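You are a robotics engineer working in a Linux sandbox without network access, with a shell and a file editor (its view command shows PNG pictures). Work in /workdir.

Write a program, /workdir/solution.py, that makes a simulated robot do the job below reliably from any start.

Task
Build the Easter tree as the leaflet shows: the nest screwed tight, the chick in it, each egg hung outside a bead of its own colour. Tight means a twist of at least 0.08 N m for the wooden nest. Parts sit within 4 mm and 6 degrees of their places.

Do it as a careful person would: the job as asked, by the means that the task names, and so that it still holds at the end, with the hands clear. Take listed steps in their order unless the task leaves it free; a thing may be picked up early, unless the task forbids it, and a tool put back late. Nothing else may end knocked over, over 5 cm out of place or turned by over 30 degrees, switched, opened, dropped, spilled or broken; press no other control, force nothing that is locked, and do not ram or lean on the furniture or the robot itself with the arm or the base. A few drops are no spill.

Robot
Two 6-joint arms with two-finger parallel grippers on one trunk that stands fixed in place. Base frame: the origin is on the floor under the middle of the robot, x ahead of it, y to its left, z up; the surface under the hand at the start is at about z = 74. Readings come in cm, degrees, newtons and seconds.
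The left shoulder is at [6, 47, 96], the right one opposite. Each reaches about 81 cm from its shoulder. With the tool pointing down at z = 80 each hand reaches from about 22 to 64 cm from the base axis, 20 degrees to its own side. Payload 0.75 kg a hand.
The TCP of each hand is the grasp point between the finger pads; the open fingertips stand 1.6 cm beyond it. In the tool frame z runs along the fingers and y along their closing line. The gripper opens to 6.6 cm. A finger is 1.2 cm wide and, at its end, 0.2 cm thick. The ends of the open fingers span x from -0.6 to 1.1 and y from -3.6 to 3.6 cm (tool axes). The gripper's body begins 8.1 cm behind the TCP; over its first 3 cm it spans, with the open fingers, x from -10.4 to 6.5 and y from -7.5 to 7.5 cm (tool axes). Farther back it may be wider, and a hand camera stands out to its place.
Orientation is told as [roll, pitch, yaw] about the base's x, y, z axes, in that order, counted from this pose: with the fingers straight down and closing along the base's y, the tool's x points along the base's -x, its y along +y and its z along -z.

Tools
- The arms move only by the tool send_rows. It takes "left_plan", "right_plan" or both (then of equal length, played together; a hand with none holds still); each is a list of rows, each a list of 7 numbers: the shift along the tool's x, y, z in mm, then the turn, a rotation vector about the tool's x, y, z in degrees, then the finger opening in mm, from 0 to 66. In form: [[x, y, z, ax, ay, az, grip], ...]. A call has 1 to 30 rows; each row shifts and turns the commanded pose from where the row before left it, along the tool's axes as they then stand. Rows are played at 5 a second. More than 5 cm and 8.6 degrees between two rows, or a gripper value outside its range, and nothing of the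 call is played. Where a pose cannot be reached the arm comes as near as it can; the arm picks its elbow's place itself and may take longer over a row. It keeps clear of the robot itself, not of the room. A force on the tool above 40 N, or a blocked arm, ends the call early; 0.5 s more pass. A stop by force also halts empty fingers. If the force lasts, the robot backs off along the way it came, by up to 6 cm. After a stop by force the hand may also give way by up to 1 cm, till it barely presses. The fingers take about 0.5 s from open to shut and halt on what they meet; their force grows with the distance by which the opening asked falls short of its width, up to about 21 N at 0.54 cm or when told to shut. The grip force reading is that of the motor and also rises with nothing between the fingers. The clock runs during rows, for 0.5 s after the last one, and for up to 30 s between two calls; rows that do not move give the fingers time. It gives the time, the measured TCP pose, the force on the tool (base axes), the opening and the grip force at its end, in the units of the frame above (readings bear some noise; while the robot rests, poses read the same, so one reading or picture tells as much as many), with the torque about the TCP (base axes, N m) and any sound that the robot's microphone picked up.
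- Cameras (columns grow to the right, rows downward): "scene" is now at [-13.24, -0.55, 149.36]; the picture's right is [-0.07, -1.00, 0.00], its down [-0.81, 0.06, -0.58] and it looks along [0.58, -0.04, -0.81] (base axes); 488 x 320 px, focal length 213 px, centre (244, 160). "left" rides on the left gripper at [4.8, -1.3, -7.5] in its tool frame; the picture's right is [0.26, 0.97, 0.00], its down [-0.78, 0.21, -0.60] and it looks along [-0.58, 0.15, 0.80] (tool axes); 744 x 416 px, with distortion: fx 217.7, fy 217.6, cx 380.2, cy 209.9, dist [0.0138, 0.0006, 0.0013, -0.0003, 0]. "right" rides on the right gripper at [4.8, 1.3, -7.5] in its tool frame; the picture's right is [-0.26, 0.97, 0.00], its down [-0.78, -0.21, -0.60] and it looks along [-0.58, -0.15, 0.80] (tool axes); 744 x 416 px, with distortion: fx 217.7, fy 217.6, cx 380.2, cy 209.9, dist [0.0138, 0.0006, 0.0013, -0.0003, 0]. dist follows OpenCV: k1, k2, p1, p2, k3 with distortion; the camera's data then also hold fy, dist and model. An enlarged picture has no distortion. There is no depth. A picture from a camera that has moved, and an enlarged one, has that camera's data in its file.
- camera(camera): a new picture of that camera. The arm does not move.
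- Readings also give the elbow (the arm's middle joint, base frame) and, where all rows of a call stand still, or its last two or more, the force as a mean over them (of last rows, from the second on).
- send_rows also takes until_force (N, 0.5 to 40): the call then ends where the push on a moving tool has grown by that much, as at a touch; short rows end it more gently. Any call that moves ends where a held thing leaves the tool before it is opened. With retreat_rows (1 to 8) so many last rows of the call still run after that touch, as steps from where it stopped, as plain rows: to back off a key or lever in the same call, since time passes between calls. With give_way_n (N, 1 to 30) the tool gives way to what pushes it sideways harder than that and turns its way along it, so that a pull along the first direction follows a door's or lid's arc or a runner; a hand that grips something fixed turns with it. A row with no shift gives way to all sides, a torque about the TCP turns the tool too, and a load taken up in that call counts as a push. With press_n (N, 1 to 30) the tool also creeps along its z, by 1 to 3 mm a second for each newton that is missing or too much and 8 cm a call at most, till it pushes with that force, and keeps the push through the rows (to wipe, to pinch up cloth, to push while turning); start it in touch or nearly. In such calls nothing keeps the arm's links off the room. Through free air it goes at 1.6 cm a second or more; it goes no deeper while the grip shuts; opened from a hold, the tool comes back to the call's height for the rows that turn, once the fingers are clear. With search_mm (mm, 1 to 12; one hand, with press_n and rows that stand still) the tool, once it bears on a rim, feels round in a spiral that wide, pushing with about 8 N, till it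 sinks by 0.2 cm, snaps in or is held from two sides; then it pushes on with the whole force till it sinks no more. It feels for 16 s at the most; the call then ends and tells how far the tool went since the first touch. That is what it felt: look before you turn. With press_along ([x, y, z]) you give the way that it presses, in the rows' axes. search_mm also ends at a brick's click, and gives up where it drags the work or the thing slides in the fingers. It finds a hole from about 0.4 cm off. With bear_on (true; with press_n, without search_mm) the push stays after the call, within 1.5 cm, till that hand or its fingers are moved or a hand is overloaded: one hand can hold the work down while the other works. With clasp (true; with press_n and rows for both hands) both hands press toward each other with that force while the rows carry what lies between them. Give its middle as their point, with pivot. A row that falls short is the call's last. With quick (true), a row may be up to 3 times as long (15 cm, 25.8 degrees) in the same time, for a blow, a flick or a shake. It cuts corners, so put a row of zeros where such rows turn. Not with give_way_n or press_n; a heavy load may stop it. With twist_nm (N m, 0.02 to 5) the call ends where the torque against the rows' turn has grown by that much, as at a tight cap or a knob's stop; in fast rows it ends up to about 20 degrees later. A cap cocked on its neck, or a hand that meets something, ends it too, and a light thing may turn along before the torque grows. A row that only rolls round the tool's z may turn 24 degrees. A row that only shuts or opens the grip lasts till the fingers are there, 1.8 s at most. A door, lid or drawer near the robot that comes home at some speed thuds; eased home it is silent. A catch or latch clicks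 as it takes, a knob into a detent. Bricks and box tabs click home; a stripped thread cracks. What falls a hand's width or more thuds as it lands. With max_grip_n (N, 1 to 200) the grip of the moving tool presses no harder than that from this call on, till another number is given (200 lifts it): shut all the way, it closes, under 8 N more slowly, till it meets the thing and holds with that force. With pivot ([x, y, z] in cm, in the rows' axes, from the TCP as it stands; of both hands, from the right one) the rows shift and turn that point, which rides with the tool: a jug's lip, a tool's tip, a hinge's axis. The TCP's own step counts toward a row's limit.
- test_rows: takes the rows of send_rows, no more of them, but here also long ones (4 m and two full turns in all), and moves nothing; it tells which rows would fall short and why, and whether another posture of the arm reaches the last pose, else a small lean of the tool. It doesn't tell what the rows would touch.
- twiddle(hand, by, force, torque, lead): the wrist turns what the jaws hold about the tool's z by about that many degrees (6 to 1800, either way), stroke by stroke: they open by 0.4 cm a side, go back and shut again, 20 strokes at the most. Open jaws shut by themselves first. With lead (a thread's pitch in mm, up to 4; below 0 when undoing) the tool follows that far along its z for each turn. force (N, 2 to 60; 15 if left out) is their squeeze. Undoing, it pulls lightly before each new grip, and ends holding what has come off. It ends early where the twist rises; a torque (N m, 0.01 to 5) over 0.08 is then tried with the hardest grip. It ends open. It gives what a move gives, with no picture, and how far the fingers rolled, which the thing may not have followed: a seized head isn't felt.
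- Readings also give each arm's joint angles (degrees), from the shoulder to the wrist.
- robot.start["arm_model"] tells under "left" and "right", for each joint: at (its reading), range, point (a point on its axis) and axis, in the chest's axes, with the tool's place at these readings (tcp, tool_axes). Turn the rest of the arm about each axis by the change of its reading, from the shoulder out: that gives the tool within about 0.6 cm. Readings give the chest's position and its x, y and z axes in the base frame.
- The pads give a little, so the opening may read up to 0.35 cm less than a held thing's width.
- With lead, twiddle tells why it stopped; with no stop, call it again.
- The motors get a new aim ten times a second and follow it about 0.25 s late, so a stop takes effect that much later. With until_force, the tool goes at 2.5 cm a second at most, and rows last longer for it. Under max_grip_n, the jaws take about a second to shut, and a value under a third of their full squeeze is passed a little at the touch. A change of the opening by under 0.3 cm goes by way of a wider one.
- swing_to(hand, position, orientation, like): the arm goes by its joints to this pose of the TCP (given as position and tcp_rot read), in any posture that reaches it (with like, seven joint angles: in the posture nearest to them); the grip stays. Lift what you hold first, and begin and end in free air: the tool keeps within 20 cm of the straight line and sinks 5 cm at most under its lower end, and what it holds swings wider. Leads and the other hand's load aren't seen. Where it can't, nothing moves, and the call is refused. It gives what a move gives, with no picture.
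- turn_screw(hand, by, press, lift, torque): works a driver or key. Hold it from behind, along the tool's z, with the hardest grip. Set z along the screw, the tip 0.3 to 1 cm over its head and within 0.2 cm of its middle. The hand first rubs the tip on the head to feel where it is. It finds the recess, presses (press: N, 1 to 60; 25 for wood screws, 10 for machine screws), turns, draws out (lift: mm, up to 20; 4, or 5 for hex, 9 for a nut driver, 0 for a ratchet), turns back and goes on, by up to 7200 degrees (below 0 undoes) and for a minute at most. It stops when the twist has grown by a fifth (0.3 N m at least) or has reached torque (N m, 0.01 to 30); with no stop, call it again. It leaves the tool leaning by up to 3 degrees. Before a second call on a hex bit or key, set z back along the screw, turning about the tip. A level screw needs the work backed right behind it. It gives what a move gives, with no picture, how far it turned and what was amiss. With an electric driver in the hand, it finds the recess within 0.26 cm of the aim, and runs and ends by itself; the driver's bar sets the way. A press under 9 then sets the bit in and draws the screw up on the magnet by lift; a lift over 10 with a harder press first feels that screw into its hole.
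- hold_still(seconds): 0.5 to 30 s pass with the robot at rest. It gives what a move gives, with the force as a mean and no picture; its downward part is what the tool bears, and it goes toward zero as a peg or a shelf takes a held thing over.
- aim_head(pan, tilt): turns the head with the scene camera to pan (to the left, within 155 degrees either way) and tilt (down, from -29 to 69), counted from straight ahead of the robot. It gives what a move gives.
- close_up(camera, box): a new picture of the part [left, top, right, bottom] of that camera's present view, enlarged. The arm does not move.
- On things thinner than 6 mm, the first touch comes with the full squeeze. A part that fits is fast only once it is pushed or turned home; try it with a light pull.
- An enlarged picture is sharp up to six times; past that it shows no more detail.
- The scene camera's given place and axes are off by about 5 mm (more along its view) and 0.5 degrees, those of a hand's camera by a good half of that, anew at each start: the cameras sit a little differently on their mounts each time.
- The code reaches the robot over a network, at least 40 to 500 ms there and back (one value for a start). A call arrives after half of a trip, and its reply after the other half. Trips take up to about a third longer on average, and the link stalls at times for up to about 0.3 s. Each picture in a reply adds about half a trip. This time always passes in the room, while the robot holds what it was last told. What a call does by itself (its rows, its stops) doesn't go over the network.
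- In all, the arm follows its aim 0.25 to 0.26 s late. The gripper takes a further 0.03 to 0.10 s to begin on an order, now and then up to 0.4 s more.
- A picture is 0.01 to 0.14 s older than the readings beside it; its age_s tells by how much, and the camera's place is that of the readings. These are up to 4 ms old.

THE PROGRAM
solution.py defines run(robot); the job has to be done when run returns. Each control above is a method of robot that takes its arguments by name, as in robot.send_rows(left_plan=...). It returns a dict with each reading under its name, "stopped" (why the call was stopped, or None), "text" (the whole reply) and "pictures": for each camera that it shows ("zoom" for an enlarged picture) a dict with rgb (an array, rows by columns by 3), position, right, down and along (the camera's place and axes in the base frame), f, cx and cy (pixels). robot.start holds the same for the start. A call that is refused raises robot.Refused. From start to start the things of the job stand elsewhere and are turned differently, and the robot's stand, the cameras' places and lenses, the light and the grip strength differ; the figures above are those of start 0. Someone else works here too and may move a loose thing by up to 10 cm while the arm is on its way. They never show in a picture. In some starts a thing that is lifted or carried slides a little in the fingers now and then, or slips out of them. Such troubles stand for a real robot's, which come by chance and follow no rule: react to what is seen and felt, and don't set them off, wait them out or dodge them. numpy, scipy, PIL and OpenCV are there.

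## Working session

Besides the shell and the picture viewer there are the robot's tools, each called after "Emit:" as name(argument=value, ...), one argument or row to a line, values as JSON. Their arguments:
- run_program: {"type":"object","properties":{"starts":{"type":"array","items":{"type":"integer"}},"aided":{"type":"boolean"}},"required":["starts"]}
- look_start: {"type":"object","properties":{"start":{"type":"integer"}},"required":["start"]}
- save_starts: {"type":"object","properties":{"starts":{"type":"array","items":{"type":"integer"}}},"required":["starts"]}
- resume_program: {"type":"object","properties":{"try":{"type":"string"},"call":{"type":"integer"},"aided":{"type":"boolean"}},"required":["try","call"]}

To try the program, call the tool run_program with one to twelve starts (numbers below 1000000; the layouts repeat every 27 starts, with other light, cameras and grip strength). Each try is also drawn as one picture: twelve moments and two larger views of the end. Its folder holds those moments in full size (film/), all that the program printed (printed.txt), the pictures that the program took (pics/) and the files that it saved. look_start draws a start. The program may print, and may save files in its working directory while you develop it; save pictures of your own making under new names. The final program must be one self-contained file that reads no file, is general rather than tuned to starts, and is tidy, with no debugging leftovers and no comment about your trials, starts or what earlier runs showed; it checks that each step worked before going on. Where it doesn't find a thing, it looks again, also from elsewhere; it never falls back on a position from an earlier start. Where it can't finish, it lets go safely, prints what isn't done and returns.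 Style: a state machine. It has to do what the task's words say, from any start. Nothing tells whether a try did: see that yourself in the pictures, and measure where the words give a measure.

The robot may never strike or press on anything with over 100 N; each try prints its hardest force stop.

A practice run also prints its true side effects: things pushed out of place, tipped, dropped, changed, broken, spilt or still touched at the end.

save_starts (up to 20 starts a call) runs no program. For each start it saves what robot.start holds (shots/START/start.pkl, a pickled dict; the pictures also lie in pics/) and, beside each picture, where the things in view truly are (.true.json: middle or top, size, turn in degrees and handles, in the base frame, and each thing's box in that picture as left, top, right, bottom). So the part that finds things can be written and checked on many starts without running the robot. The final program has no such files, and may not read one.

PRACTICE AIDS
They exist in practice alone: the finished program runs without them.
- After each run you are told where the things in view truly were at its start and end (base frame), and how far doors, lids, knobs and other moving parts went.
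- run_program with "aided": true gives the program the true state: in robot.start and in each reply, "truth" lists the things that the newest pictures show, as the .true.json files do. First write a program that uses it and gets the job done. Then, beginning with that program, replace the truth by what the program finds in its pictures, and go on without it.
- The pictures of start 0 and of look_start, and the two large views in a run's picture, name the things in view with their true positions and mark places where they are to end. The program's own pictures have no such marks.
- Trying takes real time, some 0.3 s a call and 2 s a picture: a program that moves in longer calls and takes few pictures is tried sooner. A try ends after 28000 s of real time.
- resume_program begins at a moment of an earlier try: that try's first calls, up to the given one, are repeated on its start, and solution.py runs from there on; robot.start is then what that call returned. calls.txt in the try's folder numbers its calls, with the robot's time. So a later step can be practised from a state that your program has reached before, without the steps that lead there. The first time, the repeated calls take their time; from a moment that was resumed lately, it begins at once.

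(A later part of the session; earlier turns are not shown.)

```bash
cd /workdir && tools/sm 034
```

```text
034_start8 ['1128 END built 18'] t=1680 cpu=181 appr 30 down 9 att 13 search 1 room 6
      154 !! the longest branch is not where it was seen
      780    < {'twist_nm': 0.06} stopped in row 15 (right hand): the held thing left the tool 
034_start12 ['952 END built 18'] t=1491 cpu=139 appr 25 down 6 att 11 search 0 room 0
034_start15 ['1081 END built 9'] t=1868 cpu=182 appr 31 down 21 att 11 search 0 room 14
034_start19 ['977 END built 8'] t=1247 cpu=131 appr 28 down 19 att 15 search 0 room 15
034_start25 ['914 END built 18'] t=1556 cpu=136 appr 24 down 4 att 12 search 0 room 0
      129 !! the longest branch has moved
034_start26 ['459 END built 5'] t=561 cpu=83 appr 9 down 3 att 9 search 14 room 14
034_start48 ['585 END built 8'] t=760 cpu=82 appr 13 down 7 att 18 search 0 room 0
      419 !! the studded trunk piece is not where it was seen
      552 !! the nest sits askew in the fingers
      558    < {} stopped in row 4 (right hand): the force on the tool passed its limit at 43 N (the readings are from after the stop) 
      558 !! the right arm was stopped: stopped in row 4 (right hand): the force on the tool passed its limit at 43 N (the readings are 
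      564 !! the nest does not get down onto the mat
      571 !! the nest does not get down onto the mat
      585 !! the nest does not get down onto the mat
034_start54 ['529 END built 8'] t=791 cpu=79 appr 13 down 5 att 13 search 0 room 0
      517 !! the nest sits askew in the fingers
      523    < {} stopped in row 4 (right hand): the force on the tool passed its limit at 60 N (the readings are from after the stop) 
      523 !! the right arm was stopped: stopped in row 4 (right hand): the force on the tool passed its limit at 60 N (the readings are 
      529 !! the right arm does not reach
      529 !! the right arm does not reach
      529 !! the right arm does not reach
      529 !! the right arm does not reach
034_start55 ['919 END built 18'] t=1359 cpu=128 appr 23 down 3 att 17 search 0 room 0
034_start57 ['994 END built 18'] t=1590 cpu=156 appr 27 down 5 att 14 search 0 room 0
034_start60 ['1043 END built 18'] t=1614 cpu=157 appr 27 down 5 att 19 search 0 room 0
      70 !! the shortest branch has moved
      321 !! the long branch does not sit in its place
```

```bash
cd /workdir && cat src/70_job.py
```

```text
# ---------------------------------------------------------------- the job

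TIGHT, WRIST_FRICTION, STROKE = 0.08, 0.035, 150
TREE_HEIGHT, PATIENCE = 27.2, 24


class Job:
    """The state machine: each state is a method that returns the next one."""

    def __init__(self, robot):
        self.robot = robot
        self.arms = self.right, self.left = Arm(robot, "right"), Arm(robot, "left")
        self.scene = self.tree = None
        self.arm, self.part, self.grasp, self.station = self.right, None, None, None
        self.held = None  # the part's pose in the tool frame
        self.origin = None  # where the part was taken from
        self.efforts = self.setbacks = self.strokes = 0
        self.bearing = 0.0

    def step(self, state):
        try:
            return state()
        except (Setback, self.robot.Refused) as trouble:
            print("Setback:", trouble)
            self.efforts, self.setbacks = self.efforts + 1, self.setbacks + 1
            return self.recover if self.efforts < PATIENCE + 4 else self.finish

    def prepare(self):
        for arm in self.arms:
            arm.follow([arm.rest], 4)
            arm.calibrate_camera()
        self.scene = Scene(self.robot)
        self.tree = self.scene.tree
        return self.survey

    def survey(self):
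        for arm in self.arms:
            self.park(arm)
        self.scene.survey()
        if any(arm.sights < 3 for arm in self.arms):
            return self.calibrate
        return self.choose if self.tree.to_do else self.finish

    def calibrate(self):
        """Each arm looks at the mat from several sides to learn its errors."""
        obstacles = self.scene.obstacles()
        for arm in self.arms:
            middle = apply(self.scene.desk.pose, (0, -14 if arm is self.right else 22, 0))
            bearing = heading(middle - arm.shoulder) + 3 * self.setbacks
            for swing, reach, height, skew, pitch in ((0, 40, 24, 0, 0), (-18, 46, 17, 40, 30), (10, 50, 24, -45, 45),
                                                      (8, 48, 15, 50, -10), (-5, 55, 17, 45, 55), (0, 36, 16, -50, 0)):
                point = np.r_[(arm.shoulder + reach * level(bearing + swing))[:2], MAT_TOP + height]
                q = arm.joints_for(Grasp(point, 0, bearing + swing + skew + 90, -pitch, 0).tool)
                if arm.room(q) > 0 and obstacles.arm_gap(arm, q[None], arm.opening)[0] > 2.4:
                    self.travel(arm, q)
                    self.scene.orient(arm, 1 + 12 / (1 + arm.sights) ** 2)
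            if arm.sights < 3:
                raise Setback(f"the {arm.side} camera does not show the mat")
        return self.choose

    def recover(self):
        """After a setback: puts down what is still in the fingers, then looks at everything anew."""
        arm, part = self.arm, self.part
        if self.scene is None:
            return self.prepare
        if self.held is not None and arm.width > 0.5:
            part.pose = arm.tool @ self.held
            self.back_out()
            self.weigh_up()
            self.station = self.cheapest(self.scene.spots(part)) or Station(self.origin)
            self.go(arm, self.station.way[0] @ inv(self.held))
            return self.set_down
        if self.held is not None:
            arm.grip(self.grasp.opening)
            self.held = None
            part.lose()
        return self.survey

    def back_out(self):
        """Takes a held part out of the tree the way it went in."""
        if norm(self.miss()[:3]) < norm(offset(self.station.pose, self.station.way[0])[:3]) - 0.5:
            self.arm.glide(*(pose @ inv(self.held) for pose in self.station.way[::-1]), pace=0.4, touching=True)

    def finish(self):
        with contextlib.suppress(Setback, self.robot.Refused):
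            if self.held is not None:
                drop = apply(self.arm.tool @ self.held, self.part.shape.skin)[:, 2].min() - MAT_TOP
                self.arm.follow(self.arm.line(self.arm.tool, raised(self.arm.tool, -drop)), 0.4,
                                touching=True, until_force=10)
                self.let_go()
            for arm in self.arms if self.scene else ():
                self.park(arm)
        to_do = self.tree.to_do if self.tree else LEAFLET_STEPS
        print("Not done: " + ", ".join(kind.name for kind in to_do) if to_do else "The Easter tree is built.")

    # ------------------------------------------------ moving through the air

    def travel(self, arm, q):
        self.park(self.left if arm is self.right else self.right)
        if self.held is None:
            way = self.scene.obstacles().route(arm, q)
        else:
            balls = self.part.kind.balls
            way = self.scene.obstacles(self.part).route(arm, q, np.c_[apply(self.held, balls[:, :3]), balls[:, 3]])
        arm.follow(way, 3.5)
        arm.slack = np.eye(4)

    def go(self, arm, tool):
        self.travel(arm, arm.joints_for(arm.slack @ tool))

    def park(self, arm):
        if np.abs(arm.q - arm.rest).max() > 5:
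            arm.follow(self.scene.obstacles().route(arm, arm.rest), 4)
            arm.slack = np.eye(4)

    # ------------------------------------------------ choosing the next move

    def choose(self):
        self.efforts += 1
        if self.efforts > PATIENCE:
            return self.finish
        if len(self.tree.parts) == 1 and self.site_cost(self.tree.base.pose) > 1.0:
            return self.choose_site
        if self.strokes and self.part.pose is not None and norm(self.miss()[:3]) < 1.5:
            return self.return_to_nest
        self.strokes = 0
        return self.clear_below

    def clear_below(self):
        """Moves away the loose parts that the next one, once on the tree, would keep the hands from."""
        scene, kind, foot = self.scene, self.tree.to_do[0], self.tree.base.pose
        places = [Thing(kind.shape, goal.pose) for goal in self.tree.stations(self.liking)[::3]]
        later = Obstacles(scene.desk, self.tree.parts + places)
        crown = [Thing(BASE, shift(*way) @ foot) for way in 9 * level(np.arange(0, 360, 45))]
        for part in scene.lying_about():
            if part.kind is not kind and norm(part.heart - foot[:3, 3]) < 18:
                here = Station(part.pose)
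                here.reckon(self.arms, part.kind.grasps, scene.desk)
                here.check(self.arms, part.kind.grasps, later)
                if here.costs.min() > 4 and self.adopt(part, self.move_for(part, scene.spots(part, crown))):
                    return self.approach
        return self.choose_part

    def choose_part(self):
        scene, kind = self.scene, self.tree.to_do[0]
        parts = sorted(scene.lying_about(kind), key=lambda part: (
            min(norm(part.heart - self.tree.base.heart), 19), part is not self.part, part.heart[1]))
        for part in parts:
            if self.adopt(part, self.move_for(part, self.goals_for(part))):
                return self.approach
        return self.make_room if parts else self.search

    def goals_for(self, part, ignored=()):
        """The places on the tree that a part gets to without touching a loose one."""
        loose = Obstacles(self.scene.desk, [other for other in self.scene.lying_about() if other not in (part, *ignored)])
        return [goal for goal in self.tree.stations(self.liking)
                if loose.gap(np.array([*goal.way, goal.pose]), part.kind.balls).min() > 1]

    def liking(self, arm, grasp, tool):
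        """What a grasp costs at the tree, where both cameras should see the joint."""
        kind = self.tree.to_do[0]
        if arm is not self.right:
            return np.inf
        if kind is BOWL:
            return 0 if norm(grasp.tool[:2, 3]) < 0.25 and tilt_of(tool) > 174 else np.inf
        hiding = max(0.0, 1 - angle_between(tool[:3, 2], tool[:3, 3] - self.scene.head.pose[:3, 3]) / 45)
        if isinstance(kind, Egg):
            return 0.5 * hiding
        lean = np.degrees(np.arcsin(-tool[2, 0]))
        return 1.5 * hiding + abs(lean - (45 if isinstance(kind, Trunk) else 20)) / 40

    def move_for(self, part, goals, ignored=(), grasps=None):
        """The first move that takes a part toward a goal. A grasp at hand is liked; after setbacks others get a turn."""
        random = np.random.default_rng(self.setbacks)

        def liking(arm, _, tool):
            return min(norm(tool[:3, :3] - arm.tool[:3, :3]).sum() + norm(tool[:3, 3] - arm.tool[:3, 3]) / 30,
                       0.8) + 0.25 * min(self.setbacks, 4) * random.random()

        spots = [] if grasps or part.kind is FOOT else self.scene.spots(part)
        return next_move(self.arms, grasps or part.kind.grasps, Station(part.pose, liking=liking), spots, goals,
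                         self.scene.obstacles(part, *ignored))

    def adopt(self, part, move):
        if move:
            self.part, (self.arm, self.grasp, self.station) = part, move
        return bool(move)

    def make_room(self):
        """Finds the loose parts that keep the hand from the next one or from its place, and moves one away."""
        scene, kind = self.scene, self.tree.to_do[0]
        for part in scene.lying_about(kind):
            ends = np.array([part.heart] + [goal.pose[:3, 3] for goal in self.tree.stations(self.liking)])
            blocking = sorted((other for other in scene.lying_about() if other is not part),
                              key=lambda other: norm(ends - other.heart).min())[:6]
            if self.move_for(part, self.goals_for(part, blocking), blocking):
                for other in blocking[::-1]:
                    fewer = [one for one in blocking if one is not other]
                    if self.move_for(part, self.goals_for(part, fewer), fewer):
                        blocking = fewer
                for other in blocking:
                    shun = [Thing(BASE, shift(*point)) for point in (other.heart, *thinned(ends, 3))]
                    if self.adopt(other, self.move_for(other, scene.spots(other, shun))):
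                        return self.approach
        return self.shuffle

    def shuffle(self):
        """Where no proper grasp gets at the next part, a pinch may take it to a handier spot."""
        for part in self.scene.lying_about(self.tree.to_do[0]):
            spots = [spot for spot in self.scene.spots(part, [Thing(BASE, shift(*part.heart))])
                     if abs(tilt_of(spot.pose) - tilt_of(part.pose)) < 60]
            if self.adopt(part, self.move_for(part, spots, grasps=part.pinches())):
                return self.approach
            part.lose()
        return self.search

    def search(self):
        """Looks for the next part with the hands' cameras, from above the mat and round it."""
        scene, kind = self.scene, self.tree.to_do[0]
        places = apply(scene.desk.pose, grid((-12, 2, 16), np.arange(-48, 49, 16), [0]))
        likely = [part.last_seen for part in scene.missing() if part.kind is kind and part.last_seen is not None]
        for place in places[np.argsort(cKDTree(likely or [self.tree.base.heart]).query(places)[0])]:
            arm = self.right if place[1] < 0 else self.left
            q = self.lookout(arm, place + np.random.default_rng(self.efforts).uniform(-3, 3, 3))
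            if q is not None:
                self.travel(arm, q)
                arm.grip(6.6)
                scene.orient(arm)
                view = panorama(self.robot, arm.camera(), place + grid((-14, 14), (-14, 14), [0]), arm.side, 420)
                scene.doubt(kind, lambda spot: norm(spot - place) < 11)
                scene.desk.find(view.behind(arm.fingers(), 5), scene.missing(), scene.known(),
                                lambda spots: norm(spots - place) < 17)
                if scene.lying_about(kind):
                    return self.choose
        scene.doubt(kind)
        scene.desk.mirages.clear()
        raise Setback(f"the {kind.name} is nowhere in view")

    def lookout(self, arm, place):
        """Joint angles at which a hand's camera looks down on a place, as steeply as the arm can."""
        bearing, obstacles = heading(place - arm.shoulder), self.scene.obstacles()
        for slant, swing, away in itertools.product((0, 15, 30, 45), (0, -30, 30, -60, 60), (30, 36)):
            along = apply(turn(*-slant * level(bearing + swing + 90)), -UP)
            tools = [frame(place - away * along, along, level(down)) @ inv(arm.mount) for down in range(5, 360, 30)]
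            q = arm.joints_for(np.array(tools))
            q = q[(arm.room(q) > 3) & (obstacles.arm_gap(arm, q, 6.6) > 2.4)]
            if len(q):
                return q[norm(q - arm.q).argmin()]
        return None

    def site_cost(self, pose):
        """How unhandy a place of the base is: the right hand has to stand upright over the nest
        and get at every branch, which it does best if none points straight away from it."""
        above = frame(pose[:3, 3] + (TREE_HEIGHT + BACK_OFF) * UP, -UP, (0, 1, 0))
        skew = abs(wrap(heading(pose[:3, 0]) - heading(pose[:3, 3] - self.right.shoulder), 180))
        return max(0, 45 - self.right.joints_for(above)[2]) ** 2 / 50 + (skew - 51) ** 2 / 70

    def choose_site(self):
        scene, base, desk = self.scene, self.tree.base, self.scene.desk
        if self.site_cost(base.pose @ turn(0, 0, 90)) <= 1.0:
            base.pose = base.pose @ turn(0, 0, 90)
            return self.choose
        others = scene.lying_about()
        skins = [cKDTree(apply(part.pose, part.shape.skin)[:, :2]) for part in others]
        sites = []
        for step in grid(np.arange(-16, 8), np.arange(-16, 10), [0]):
            pose = min((shift(*step) @ base.pose @ turn(0, 0, yaw) for yaw in range(-45, 135, 5)),
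                       key=lambda T: self.site_cost(T) + abs(wrap(heading(T[:3, 0]) - heading(base.pose[:3, 0]), 90)) / 100)
            track = np.linspace(base.pose[:3, 3], pose[:3, 3], 6)[1:]
            if self.site_cost(pose) < 0.6 and desk.beside_racks(track).min() > 8 and desk.beyond_mat(track).max() < -7.5:
                blocking = [part for part, skin in zip(others, skins) if skin.query(track[:, :2])[0].min() < 7.8]
                sites.append((self.site_cost(pose) + norm(step) / 8 + 2 * len(blocking), pose, track, blocking))
        for _, pose, track, blocking in sorted(sites, key=lambda site: site[0])[:12]:
            shun = [Thing(BASE, shift(*point)) for point in track]
            if any(self.adopt(part, self.move_for(part, scene.spots(part, shun))) for part in blocking):
                return self.approach
            way = offset(base.pose, pose)
            site = Station(slid(base.pose, (*way[:2], wrap(way[5], 90))), action="slide")
            if not blocking and self.adopt(base, self.move_for(base, [site])):
                return self.approach
        raise Setback("there is no way to draw the base near")

    # ------------------------------------------------ picking up and putting down

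    def approach(self):
        arm, part, grasp = self.arm, self.part, self.grasp
< truncated lines 287-309 >
...l, within=0.15)
        arm.grip(0)
        if abs(arm.width + 0.1 - grasp.width) > (0.45 if grasp.firm else 1.5):
            self.let_go()
            raise Setback(f"the fingers missed the {part.kind.name}")
        if part is self.tree.base:
            return self.slide
        self.held = inv(arm.tool) @ part.pose
        self.held[1, 3] -= apply(self.held, grasp.point)[1]
        arm.glide(raised(arm.tool, self.scene.obstacles(part).headroom(part)), pace=1.2)
        return self.carry

    def slide(self):
        """Draws the base over the mat by its peg."""
        arm, base = self.arm, self.tree.base
        hold = inv(base.pose) @ arm.tool
        for _ in range(2):
            arm.glide(self.station.pose @ hold, pace=0.7, wait=2, touching=True)
        base.pose = arm.tool @ inv(hold)
        self.tree.straighten()
        self.let_go()
        return self.survey

    def let_go(self):
        arm = self.arm
        arm.relax()
        arm.grip(self.grasp.opening)
        self.held = None
        arm.glide(arm.tool @ shift(0, 0, -BACK_OFF), pace=1.5)

    def weigh_up(self):
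        """Finds how the part sits in the fingers; tells whether it shows there."""
        arm, part, point = self.arm, self.part, shift(*self.grasp.point)
        if arm.width < 0.5:
            raise Setback(f"the {part.kind.name} has slipped out")
        points = apply(self.held, part.shape.skin)
        view = arm.picture(apply(arm.tool, points[norm(points) < 9]), 1.0)
        before, best = self.held @ point, 0.3
        for doubt, swing in ((1, 0), (2, 0), (2, 25), (2, -25), (2, 55), (2, -55)):
            def held(x):
                return nudged(nudged(before, (0, 0, 0, 0, swing, 0)), x) @ inv(point)

            fit = Fit.best(lambda x: [(view, part.shape, inv(arm.mount) @ held(x))],
                           doubt * np.array([0.3, 0.06, 0.3, 4, 8, 4]), 0.4, 0.6)
            if fit.support > best + abs(swing) / 500 and fit.count > 25:
                self.held, best = held(fit.x), fit.support
            if best > 0.55:
                break
        part.pose = arm.tool @ self.held
        return best > 0.35

    def slip(self, since):
        """How far the part has slid and turned in the fingers since it sat in another way."""
        point = shift(*self.grasp.point)
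        return norm(offset(since @ point, self.held @ point).reshape(2, 3))

    def cheapest(self, stations):
        """The best of some stations for the part as it sits in the fingers, if the arm gets to any."""
        grasp, obstacles = copy.copy(self.grasp), self.scene.obstacles(self.part)
        grasp.tool = inv(self.held)
        for station in stations:
            station.reckon([self.arm], [grasp], self.scene.desk)
            station.check([self.arm], [grasp], obstacles)
        return min((station for station in stations if np.isfinite(station.costs[0, 0])),
                   key=lambda station: station.costs[0, 0], default=None)

    def carry(self):
        """Takes the part to the start of its way in; if it has slid in the fingers, to a station that suits."""
        arm = self.arm
        for _ in range(4):
            self.weigh_up()
            if any(self.slip(inv(self.grasp.tool)) > (0.45, 7)):
                goals = [self.station] if self.station.action == "set_down" else self.goals_for(self.part)
                self.station = (self.cheapest(goals) or self.cheapest(self.scene.spots(self.part))
                                or Station(self.origin))
            way = offset(self.part.pose, self.station.way[0])
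            if norm(way[:3]) < 1.2 and norm(way[3:]) < 8:
                return getattr(self, self.station.action)
            self.go(arm, self.station.way[0] @ inv(self.held))
        raise Setback(f"the {self.part.kind.name} does not keep still in the fingers")

    def set_down(self):
        arm = self.arm
        self.part.pose = arm.tool @ self.held
        self.scene.orient(arm)
        arm.glide(self.over_station(1.2))
        self.weigh_up()
        arm.glide(self.over_station(0.6), self.over_station(-0.25), pace=0.3, wait=1, touching=True)
        if self.miss()[2] > 0.6 or norm(self.miss()[3:5]) > 5:
            raise Setback(f"the {self.part.kind.name} does not get down onto the mat")
        self.part.pose = self.station.pose
        self.let_go()
        return self.survey

    # ------------------------------------------------ joining

    def gauge(self, doubt=1.0):
        """Finds with both cameras how the part, held or let go, stands to the tree; tells how well it shows."""
        arm, part, tree = self.arm, self.part, self.tree
        tool, point, marks = arm.tool, shift(*self.grasp.point), tree.landmarks()
        if self.held is not None:
            part.pose = tool @ self.held
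        held, things = inv(tool) @ part.pose, (part, tree.base, *marks)
        points = np.vstack([apply(thing.pose, thing.shape.skin) for thing in things])
        near = points[np.minimum(norm(points - apply(self.station.pose, part.kind.heart)), norm(points - part.heart)) < 5.5]
        hand = arm.picture(near, 0.7)
        head = close_up(self.robot, "scene", self.scene.head, near).behind(arm.body(), 4)
        sights = [(k, view.behind([other for other in (part, *tree.parts) if other.heart[2] > thing.heart[2]]), thing)
                  for k, view in enumerate((hand, head)) for thing in things]

        def poses(x):
            found = tree.swayed(x[12:], marks)
            found[arm] = nudged(tool, x[:6])
            found[part] = found[arm] @ nudged(held @ point, x[6:12]) @ inv(point)
            return found

        def scene(x):
            found = poses(x)
            cameras = inv(found[arm] @ arm.mount), inv(head.pose)
            return [(view, thing.shape, cameras[k] @ found[thing]) for k, view, thing in sights]

        spread = [0.2, 0.2, 0.2, 0.4, 0.4, 0.4, 0.12, 0.06, 0.12, 2, 3, 2, 0.15, 0.15, 1.0, 0.6, 0.6]
        fit = Fit.best(scene, doubt * np.array(spread + [0.08, 0.08, 2] * len(marks)), 0.5 * doubt, 0.6)
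        found = poses(fit.x)
        arm.pin(found[arm])
        tree.place(found)
        part.pose = found[part]
        if self.held is not None:
            self.held = inv(arm.tool) @ part.pose
        return max(share for share, (_, _, thing) in zip(fit.shares, sights) if thing is part)

    def watch(self, doubt=1.0):
        """Gauges the held part, and gives up if it has left the fingers or slid far in them."""
        before = self.held
        if self.arm.width < 0.5 or self.gauge(doubt) < 0.45:
            if not self.weigh_up() or any(self.slip(before) > (0.8, 12)):
                raise Setback(f"the {self.part.kind.name} has slid in the fingers")
            self.gauge(doubt)

    def miss(self):
        """The nudge from the part's station to where the part is."""
        return offset(self.station.pose, self.part.pose if self.held is None else self.arm.tool @ self.held)

    def over_station(self, height, aside=(0, 0, 0)):
        """The tool's pose that has the held part so high above its station."""
        return raised(slid(self.station.pose, aside), height) @ inv(self.held)

    def seat(self):
        """Leads the part's hole onto the peg; where it lands on the peg, lifts it and aims anew."""
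        arm, mouth = self.arm, self.tree.mouth()
        self.watch()
        for attempt in range(14):
            aside = 0.04 * max(attempt - 2, 0) ** 0.5 * level(137.5 * attempt)
            arm.glide(self.over_station(mouth + 0.5, aside), pace=0.6, wait=1, touching=True)
            self.watch(0.5)
            arm.settle(self.over_station(mouth + 0.15, aside), self.held[:3, 3], 0.07)
            log('   before', self.miss())
            arm.glide(self.over_station(mouth - 0.7, aside), pace=0.2, wait=1, touching=True)
            self.watch(0.7)
            log('   attempt', attempt, self.miss())
            if self.miss()[2] < mouth - 0.4:
                return self.push_home
        raise Setback(f"the {self.part.kind.name} does not go onto the peg")

    def push_home(self):
        for _ in range(6):
            self.arm.glide(self.over_station(max(self.miss()[2] - 1.3, -0.3)), pace=0.3, wait=1, touching=True)
            self.watch(0.7)
            log('   push', self.miss(), self.arm.force)
            if self.miss()[2] < 0.17:
                break
        self.let_go()
        return self.inspect

    def screw(self):
        """Sets the nest on the stud with the wrist wound back."""
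        arm = self.arm
        arm.roll(-STROKE)
        self.held = self.held @ turn(0, 0, -self.miss()[5])
        self.scene.look_at_tree(arm)
        self.bearing = heading(self.tree.branches[0].pose[:3, 0])
        self.watch()
        for _ in range(10):
            arm.glide(self.over_station(1.3), pace=0.6, wait=1, touching=True)
            self.watch(0.5)
            arm.settle(self.over_station(0.95), self.held[:3, 3], 0.07)
            arm.glide(self.over_station(0.4), pace=0.2, wait=1, touching=True)
            self.watch(0.7)
            log('   attempt', self.miss(), self.held[:2, 3], 180 - tilt_of(self.held))
            if tilt_of(self.held) < 176 or norm(self.held[:2, 3]) > 0.35:
                raise Setback("the nest sits askew in the fingers")
            if norm(self.miss()[:2]) < 0.15 and self.miss()[2] < 0.78:
                return self.wind
        raise Setback("the nest does not go onto the stud")

    def return_to_nest(self):
        """Gets the open fingers round the nest again when it is already on its thread."""
        arm = self.arm
        arm.opening = self.grasp.opening
        self.go(arm, self.station.pose @ self.grasp.tool @ shift(0, 0, -4))
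        self.find_nest_on_stud()
        arm.glide(self.station.pose @ self.grasp.tool)
        return self.regrip

    def find_nest_on_stud(self):
        height = np.clip(self.miss()[2], 0, 0.7)
        self.scene.look_at_tree(self.arm)
        for doubt in (1.0, 2.0):
            self.part.pose = raised(self.station.pose, height)
            if self.gauge(doubt) > 0.45:
                return
        raise Setback("the nest has come off the stud")

    def wind(self):
        """One stroke of the wrist and, unless the twist has risen, a new grip."""
        arm = self.arm
        self.strokes += 1
        if self.strokes > 25:
            raise Setback("the nest does not go down its thread")
        arm.grip(0, 10)
        if arm.roll(STROKE, 6, twist_nm=0.06)["stopped"] and arm.width > 3.8:
            return self.tighten
        log('   idle', round(arm.twist, 3), arm.width)
        return self.regrip

    def regrip(self):
        arm = self.arm
        arm.grip(self.grasp.opening)
        self.held = None
        arm.roll(-STROKE)
        self.find_nest_on_stud()
        log('   regrip', self.miss(), apply(inv(arm.tool), self.part.pose[:3, 3]))
        arm.settle(frame(apply(self.part.pose, self.grasp.tool[:3, 3]), -UP, arm.tool[:3, 1]), within=0.1)
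        arm.relax()
        return self.wind

    def tighten(self):
        """Turns on in small steps till the twist is well above the one asked for."""
        arm = self.arm
        arm.grip(0)
        while arm.q[5] < STROKE + 15:
            before = arm.twist
            arm.roll(arm.aim[5] + 2, 1)
            log('   twist', arm.q[5], arm.twist, arm.aim[5] - arm.q[5])
            if (before + arm.twist) / 2 > WRIST_FRICTION + 1.7 * TIGHT:
                return self.untwist
        return self.regrip

    def untwist(self):
        """Tightening has taken up the play of all the pegs; turns the stack back to the middle of it."""
        arm, top = self.arm, self.tree.branches[-1]
        for most in (10, 7, 4):
            self.scene.look_at_tree(arm)
            twisted = wrap(self.bearing - heading(top.pose[:3, 0]), 90)
            log('   twisted', twisted, arm.twist, [wrap(heading(p.pose[:3, 0]), 90).round(1).item() for p in self.tree.branches])
            if twisted < 1.5 or arm.twist < -WRIST_FRICTION - TIGHT / 2:
                break
            arm.roll(arm.q[5] - min(twisted, most), 1)
        self.let_go()
        return self.inspect

    def nestle(self):
        """Lowers the chick into the nest."""
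        arm = self.arm
        self.watch()
        for _ in range(6):
            arm.glide(self.over_station(1.4), pace=0.6, wait=1, touching=True)
            self.watch(0.7)
            arm.settle(self.over_station(0.7), self.held[:3, 3], 0.08)
            arm.glide(self.over_station(-0.15), pace=0.2, wait=1, touching=True)
            self.watch(0.7)
            log('   attempt', self.miss())
            if norm(self.miss()[:3]) < 0.25:
                break
        self.let_go()
        return self.inspect

    def hang(self):
        """Leads the egg's ring over the tip of the branch and down to the bead."""
        arm, station, ring = self.arm, self.station, RING_HEIGHT * UP
        self.watch()
        for k in range(len(station.way)):
            for _ in range(4):
                arm.settle(station.way[k] @ inv(self.held), apply(self.held, ring), 0.15)
                self.watch(0.7)
                log('   way', apply(self.part.pose, ring) - apply(station.way[k], ring), offset(station.way[k], self.part.pose)[3:])
                if norm(apply(self.part.pose, ring) - apply(station.way[k], ring)) < 0.35:
                    break
            else:
                raise Setback(f"the {self.part.kind.name} does not go onto its branch")
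        arm.glide(self.over_station(0), self.over_station(-0.45), pace=0.4, wait=1, touching=True)
        self.watch(0.7)
        log('   hung', self.miss())
        self.let_go()
        self.part.pose = self.tree.hanging(self.part)
        self.station = Station(self.part.pose, anchor=station.anchor)
        return self.inspect

    def inspect(self):
        """Checks that the part has stayed in its place without the fingers."""
        part = self.part
        for doubt in (1.0, 2.0, 3.0):
            seen, miss = self.gauge(doubt), self.miss()
            log('   inspect', round(seen, 2), miss)
            if isinstance(part.kind, Egg):
                branch = self.station.anchor
                placed = abs(apply(inv(branch.pose) @ part.pose, RING_HEIGHT * UP)[0]) > branch.kind.half - BEAD
            else:
                placed = norm(miss[:3]) < 0.35 and tilt_of(part.pose) < 5
            if placed and seen > 0.35:
                self.scene.loose.remove(part)
                self.tree.parts.append(part)
                self.tree.straighten()
                self.efforts = self.setbacks = self.strokes = 0
                return self.choose if self.tree.to_do else self.survey
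            self.robot.hold_still(seconds=2)
        if isinstance(part.kind, Egg):
            part.lose()
        raise Setback(f"the {part.kind.name} does not sit in its place")


def run(robot):
    job = Job(robot)
    state = job.prepare
    while state:
        state = job.step(state)
```

```bash
cd /workdir && cat tools/lr; tools/lr runs/034_start48 525 560 200 | tail -60; tools/lr runs/034_start54 495 523 200 | tail -40
```

```text
#!/bin/bash
# log range: run from to [width]
awk -v a=$2 -v b=$3 '$1>=a && $1<=b' /workdir/runs/$1/log.txt | grep -v "CHOOSE\|RECOVER\|SURVEY\|fit gauge\|TAKE\|CARRY" | cut -c1-${4:-150}awk: fatal: cannot open file `/workdir/runs/runs/034_start48/log.txt' for reading: No such file or directory
awk: fatal: cannot open file `/workdir/runs/runs/034_start54/log.txt' for reading: No such file or directory
```

```bash
cd /workdir && sed -n 284,312p src/70_job.py; ls runs/034_start48 runs/034_start48/ov | head -30; cat dev/harness.py
```

```text
    def approach(self):
        arm, part, grasp = self.arm, self.part, self.grasp
        arm.opening = grasp.opening
        self.go(arm, part.pose @ grasp.tool @ shift(0, 0, -BACK_OFF))
        self.scene.orient(arm, covers=[part])
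        seen = self.scene.locate(arm, part, grasp.point, 0.7, thorough=True)
        if seen.support < 0.4:
            if part is not self.tree.base:
                self.scene.desk.mirages.append(copy.copy(part))
                self.scene.doubt(part.kind, lambda spot: norm(spot - self.tree.base.heart) > 20)
                part.lose()
            raise Setback(f"the {part.kind.name} is not where it was seen")
        change = offset(part.pose @ grasp.tool, seen.pose @ grasp.tool)
        part.pose = seen.pose
        return self.take if norm(change[:3]) < 0.8 and norm(change[3:]) < 9 else self.choose

    def take(self):
        arm, part, grasp = self.arm, self.part, self.grasp
        arm.glide(part.pose @ grasp.tool @ shift(0, 0, -5), part.pose @ grasp.tool @ shift(0, 0, -2.5), wait=1)
        seen = self.scene.locate(arm, part, grasp.point, 0.4)
        if seen.support < 0.3:
            arm.glide(arm.tool @ shift(0, 0, -4))
            raise Setback(f"the {part.kind.name} has moved")
        part.pose = self.origin = seen.pose
        arm.settle(part.pose @ grasp.tool, within=0.15)
        arm.grip(0)
        if abs(arm.width + 0.1 - grasp.width) > (0.45 if grasp.firm else 1.5):
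            self.let_go()
runs/034_start48:
calls.txt
ck
film
film.png
log.txt
ov
pics
printed.txt
solution.py

runs/034_start48/ov:
0010_calibrate_camera.jpg
0010_calibrate_camera.pkl
0020_calibrate_camera.jpg
0020_calibrate_camera.pkl
0040_find.jpg
0040_find.pkl
0042_orient.jpg
0042_orient.pkl
0044_orient.jpg
0044_orient.pkl
0046_orient.jpg
0046_orient.pkl
0048_orient.jpg
0048_orient.pkl
0050_orient.jpg
0050_orient.pkl
0052_orient.jpg
0052_orient.pkl
# dev wrapper: counts calls, checkpoints the job at each state, logs, saves overlays of fits
import lib, sys, time, pickle, os, json, traceback, numpy as np, cv2
from lib import *
class Proxy:
    def __init__(s,r,n=0): s.r=r; s.n=n; s.start=r.start; s.Refused=r.Refused; s.t=0; s.last=None
    def __getattr__(s,k):
        f=getattr(s.r,k)
        def g(**a):
            rep=f(**a); s.n+=1; s.t=rep.get('t',s.t); s.last=rep
            if k not in('close_up','camera'):
                extra=[l for l in rep['text'].split('\n') if not l.startswith(('t:','left_','right_','chest','head pan','truth','stopped')) and 'joints allow' not in l and 'stops so far' not in l]
                if rep['stopped'] or ''.join(extra): log('   <',k,{x:y for x,y in a.items() if 'plan' not in x},rep['stopped'],'|'.join(extra)[:400])
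            return rep
        return g
P=None; DUMP=False
def log(*a):
    with open('log.txt','a') as f: print('%d'%P.n,*a,file=f)
lib.log=log
def shared():
    d={k:v for k,v in vars(lib).items() if isinstance(v,(Kind,Shape))}
    for c in BRANCHES: d['B'+c]=BRANCHES[c]; d['E'+c]=EGGS[c]
    for k,v in list(d.items()):
        if isinstance(v,Kind): d[k+'.s']=v.shape
    return d
def light(v): return dict(rgb=v.rgb,f=v.f,cx=v.centre[0]+.5,cy=v.centre[1]+.5,position=v.pose[:3,3],along=v.pose[:3,2],down=v.pose[:3,1])
def dump(o,f):
    ids={id(v):k for k,v in shared().items()}
    class Pk(pickle.Pickler):
        def persistent_id(s,x): return 'robot' if isinstance(x,Proxy) else ids.get(id(x))
        def reducer_override(s,x):
            if isinstance(x,View): d=light(x); d['rgb']=cv2.imencode('.jpg',x.rgb,[1,97])[1]; return unlight,(d,np.packbits(x.hidden))
            return NotImplemented
    with open(f,'wb') as h: Pk(h).dump(o)
def unlight(d,h):
    d['rgb']=cv2.imdecode(d['rgb'],1); v=View(d); v.hidden=np.unpackbits(h)[:v.hidden.size].reshape(v.hidden.shape)>0; return v
def load(f,robot=None):
    d=shared(); d['robot']=robot
    class U(pickle.Unpickler):
        def persistent_load(s,k): return d[k]
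    return U(open(f,'rb')).load()
def overlay(items,name):
    ims={}
    for v,sh,T in items:
        im=ims.setdefault(id(v.rgb),v.rgb[:,:,::-1].copy())
        for u in v.trace(sh,T)[1]: cv2.circle(im,tuple(np.round(u*16).astype(int)),12,(0,0,255),-1,cv2.LINE_AA,4)
    os.makedirs('ov',exist_ok=True); DUMP and dump(items,'ov/%04d_%s.pkl'%(P.n,name)); H=max(i.shape[0] for i in ims.values())
    cv2.imwrite('ov/%04d_%s.jpg'%(P.n,name),np.hstack([np.pad(i,((0,H-i.shape[0]),(0,0),(0,0))) for i in ims.values()]))
def patch():
    best=Fit.best.__func__
    def b(cls,scene,*a,**k):
        f=best(cls,scene,*a,**k); who=sys._getframe(1).f_code.co_name
        log('   fit',who,'sup %.2f n %d'%(f.support,f.count),np.round(f.shares,1) if len(f.shares)>1 else '',f.x); overlay(scene(f.x),who); return f
    Fit.best=classmethod(b)
    ref=Desk.refine
    def r(s,views,part,*a,**k):
        p0=part.pose; o=ref(s,views,part,*a,**k); who=sys._getframe(1).f_code.co_name
        if who=='locate' and 'give' not in k or who=='has_gone' and (o.support<.4 or norm(offset(p0,o.pose)[:3])>.5):
            log('   fit',who,o.kind.name,'sup %.2f'%o.support,offset(p0,o.pose))
            if who=='locate': overlay([(v,o.shape,inv(v.pose)@o.pose) for v in [views]],who)
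        return o
    Desk.refine=r
    fi=Desk.find
    def f(s,views,missing,*a,**k):
        fi(s,views,missing,*a,**k)
        if missing:
            log('   find','; '.join(p.kind.name+(' NONE' if p.pose is None else ' %s t%d m%.0f'%(np.round(p.heart[:2]),tilt_of(p.pose),p.merit)) for p in missing))
            it=[(v,p.shape,inv(v.pose)@p.pose) for p in missing+[s.mat] if p.pose is not None for v in [views]]; overlay(it,'find')
    Desk.find=f
def run(robot,resume=None,state=None,until=None,extra=None):
    global P
    P=Proxy(robot); patch()
    if resume:
        P.n=int(resume.split('/')[-1][:4]); import glob
        job,name=load(sorted(glob.glob('/workdir/runs/'+resume.replace('/','/ck/')+'*'))[-1],P); name=state or name
        for a in job.arms:
            if a.side+'_position' in robot.start: a.read(robot.start)
    else: job,name=Job(P),'prepare'
    os.makedirs('ck',exist_ok=True)
    if extra: return extra(job,P)
    st=getattr(job,name); k=0
    while st:
        k+=1; dump((job,st.__name__),'ck/%04d_%03d_%s'%(P.n,k,st.__name__))
        info=''
        if st.__name__=='approach':
            T=job.station.pose@job.grasp.tool; T0=job.part.pose@job.grasp.tool
            info='%s %s at %s t%d w%.1f p%d tool h%d t%d -> %s %s t%d tool h%d t%d'%(job.arm.side,job.part.kind.name,np.round(job.part.heart[:2]),tilt_of(job.part.pose),job.grasp.width,job.grasp.pitch,heading(T0[:3,2]),180-tilt_of(T0),job.station.action,np.round(job.station.pose[:2,3]),tilt_of(job.station.pose),heading(T[:3,2]),180-tilt_of(T))
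        log('%s t=%.0f cpu=%.0f'%(st.__name__.upper(),P.t,time.process_time()),info)
        if until and until(job,st.__name__): break
        try: st=job.step(st) if hasattr(job,'step') else st()
        except Exception: log(traceback.format_exc()); print(traceback.format_exc()[-600:]); break
    log('END built',len(job.tree.parts)-1)
lib.print=lambda *a:(log('!!',*a))
```

```bash
cd /workdir && tools/lr 034_start48 525 560 200 | tail -40; echo; tools/lr 034_start54 490 523 200 | tail -40; grep -h "attempt \[" runs/03[14]_*/log.txt | grep -v "^$" | awk 'NF>11' | cut -c1-120 | head -40
```

```text
526    fit orient sup 0.97 n 109 [1. 0. 0.] [-0.05 -0.01  0.08 -0.05  0.01 -0.04]
527    fit locate nest sup 0.95 [ 0.04 -0.44 -0.11  0.01 -0.    0.  ]
529    fit locate nest sup 0.91 [-0.02  0.05  0.05  0.05  0.03 -0.  ]
536    fit weigh_up sup 0.88 n 96  [ 0.12 -0.02 -0.09  0.73 -0.16 -0.01]
539    fit weigh_up sup 0.85 n 96  [-0.01  0.    0.    0.01 -0.12 -0.  ]
539 SCREW t=695 cpu=78 
552    attempt [-0.07  0.03  0.64  0.41 -0.3   0.04] [ 0.36 -0.06] 1.182754487827367
552 !! Setback: the nest sits askew in the fingers
554    fit weigh_up sup 0.82 n 96  [-0.01 -0.01  0.02 -0.18 -0.33 -0.  ]
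556    short [-0.69 -0.25 -0.37 -0.87  1.44  0.12] [ 31.81   6.8  135.22   6.72  33.34  38.5 ] [-0.28 -0.41 -0.41  0.13 -0.84 -0.33] [ 1.8  0.9 20.1]
556 SET_DOWN t=722 cpu=81 
557    fit orient sup 0.85 n 295 [0.9 0.9 0.7] [ 0.02 -0.03 -0.03 -0.23  0.06  0.06]
558    < send_rows {} stopped in row 4 (right hand): the force on the tool passed its limit at 43 N (the readings are from after the stop); the commanded pose is now the measured one 
558 !! Setback: the right arm was stopped: stopped in row 4 (right hand): the force on the tool passed its limit at 43 N (the readings are from after the stop); the commanded pose is now the measured 
559    fit weigh_up sup 0.50 n 82  [-0.89  0.03 -0.86 -0.47  1.51  0.01]
559    fit weigh_up sup 0.53 n 78  [-0.68  0.04 -1.11 -1.36  3.85  0.04]
559    fit weigh_up sup 0.79 n 77  [ -0.2   -0.    -1.76   1.04 -16.67  -0.42]
560 SET_DOWN t=730 cpu=81 

490 CLEAR_BELOW t=701 cpu=73 
490 APPROACH t=701 cpu=74 right nest at [36.  1.] t0 w4.2 p0 tool h0 t0 -> screw [ 42. -16.] t0 tool h-64 t0
492    fit orient sup 0.97 n 104 [1. 0. 0.] [ 0.06  0.05  0.11  0.12 -0.16  0.05]
493    fit locate nest sup 0.91 [ 0.13 -0.01 -0.1  -0.02 -0.02  0.  ]
495    fit locate nest sup 0.89 [ 0.12  0.16  0.1   0.06 -0.1  -0.  ]
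501    fit weigh_up sup 0.88 n 92  [-0.06 -0.04 -0.23  4.37 -0.04 -0.01]
503    fit weigh_up sup 0.78 n 92  [ 0.17  0.   -0.01  1.28 -1.42 -0.02]
503 SCREW t=729 cpu=74 
517    attempt [-0.05  0.    0.65  0.15 -0.45 -0.2 ] [ 0.06 -0.23] 6.627106974786017
517 !! Setback: the nest sits askew in the fingers
519    fit weigh_up sup 0.82 n 92  [ 0.01 -0.   -0.01  0.26  0.07  0.01]
521 SET_DOWN t=762 cpu=77 
522    fit orient sup 0.89 n 202 [0.8 0.9 0. ] [0.04 0.04 0.01 0.07 0.06 0.03]
523    < send_rows {} stopped in row 4 (right hand): the force on the tool passed its limit at 60 N (the readings are from after the stop); the commanded pose is now the measured one 
523 !! Setback: the right arm was stopped: stopped in row 4 (right hand): the force on the tool passed its limit at 60 N (the readings are from after the stop); the commanded pose is now the measured 
582    attempt [-0.06  0.06  0.65  0.22 -0.13  0.09] [ 0.07 -0.06] 1.0372768003440171
466    attempt [-0.07  0.02  0.66  0.23 -0.03  0.03] [ 0.03 -0.04] 0.6197066332468637
552    attempt [-0.07  0.03  0.64  0.41 -0.3   0.04] [ 0.36 -0.06] 1.182754487827367
517    attempt [-0.05  0.    0.65  0.15 -0.45 -0.2 ] [ 0.06 -0.23] 6.627106974786017
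616    attempt [-0.05  0.04  0.64  0.21 -0.34  0.  ] [ 0.13 -0.02] 0.5487838806594709
680    attempt [ 0.02  0.14  0.87  0.24 -0.62  0.08] [ 0.06 -0.09] 1.6736435558944436
689    attempt [-0.08  0.03  0.66  0.1   0.42 -0.45] [ 0.03 -0.08] 1.9241224417934575
```

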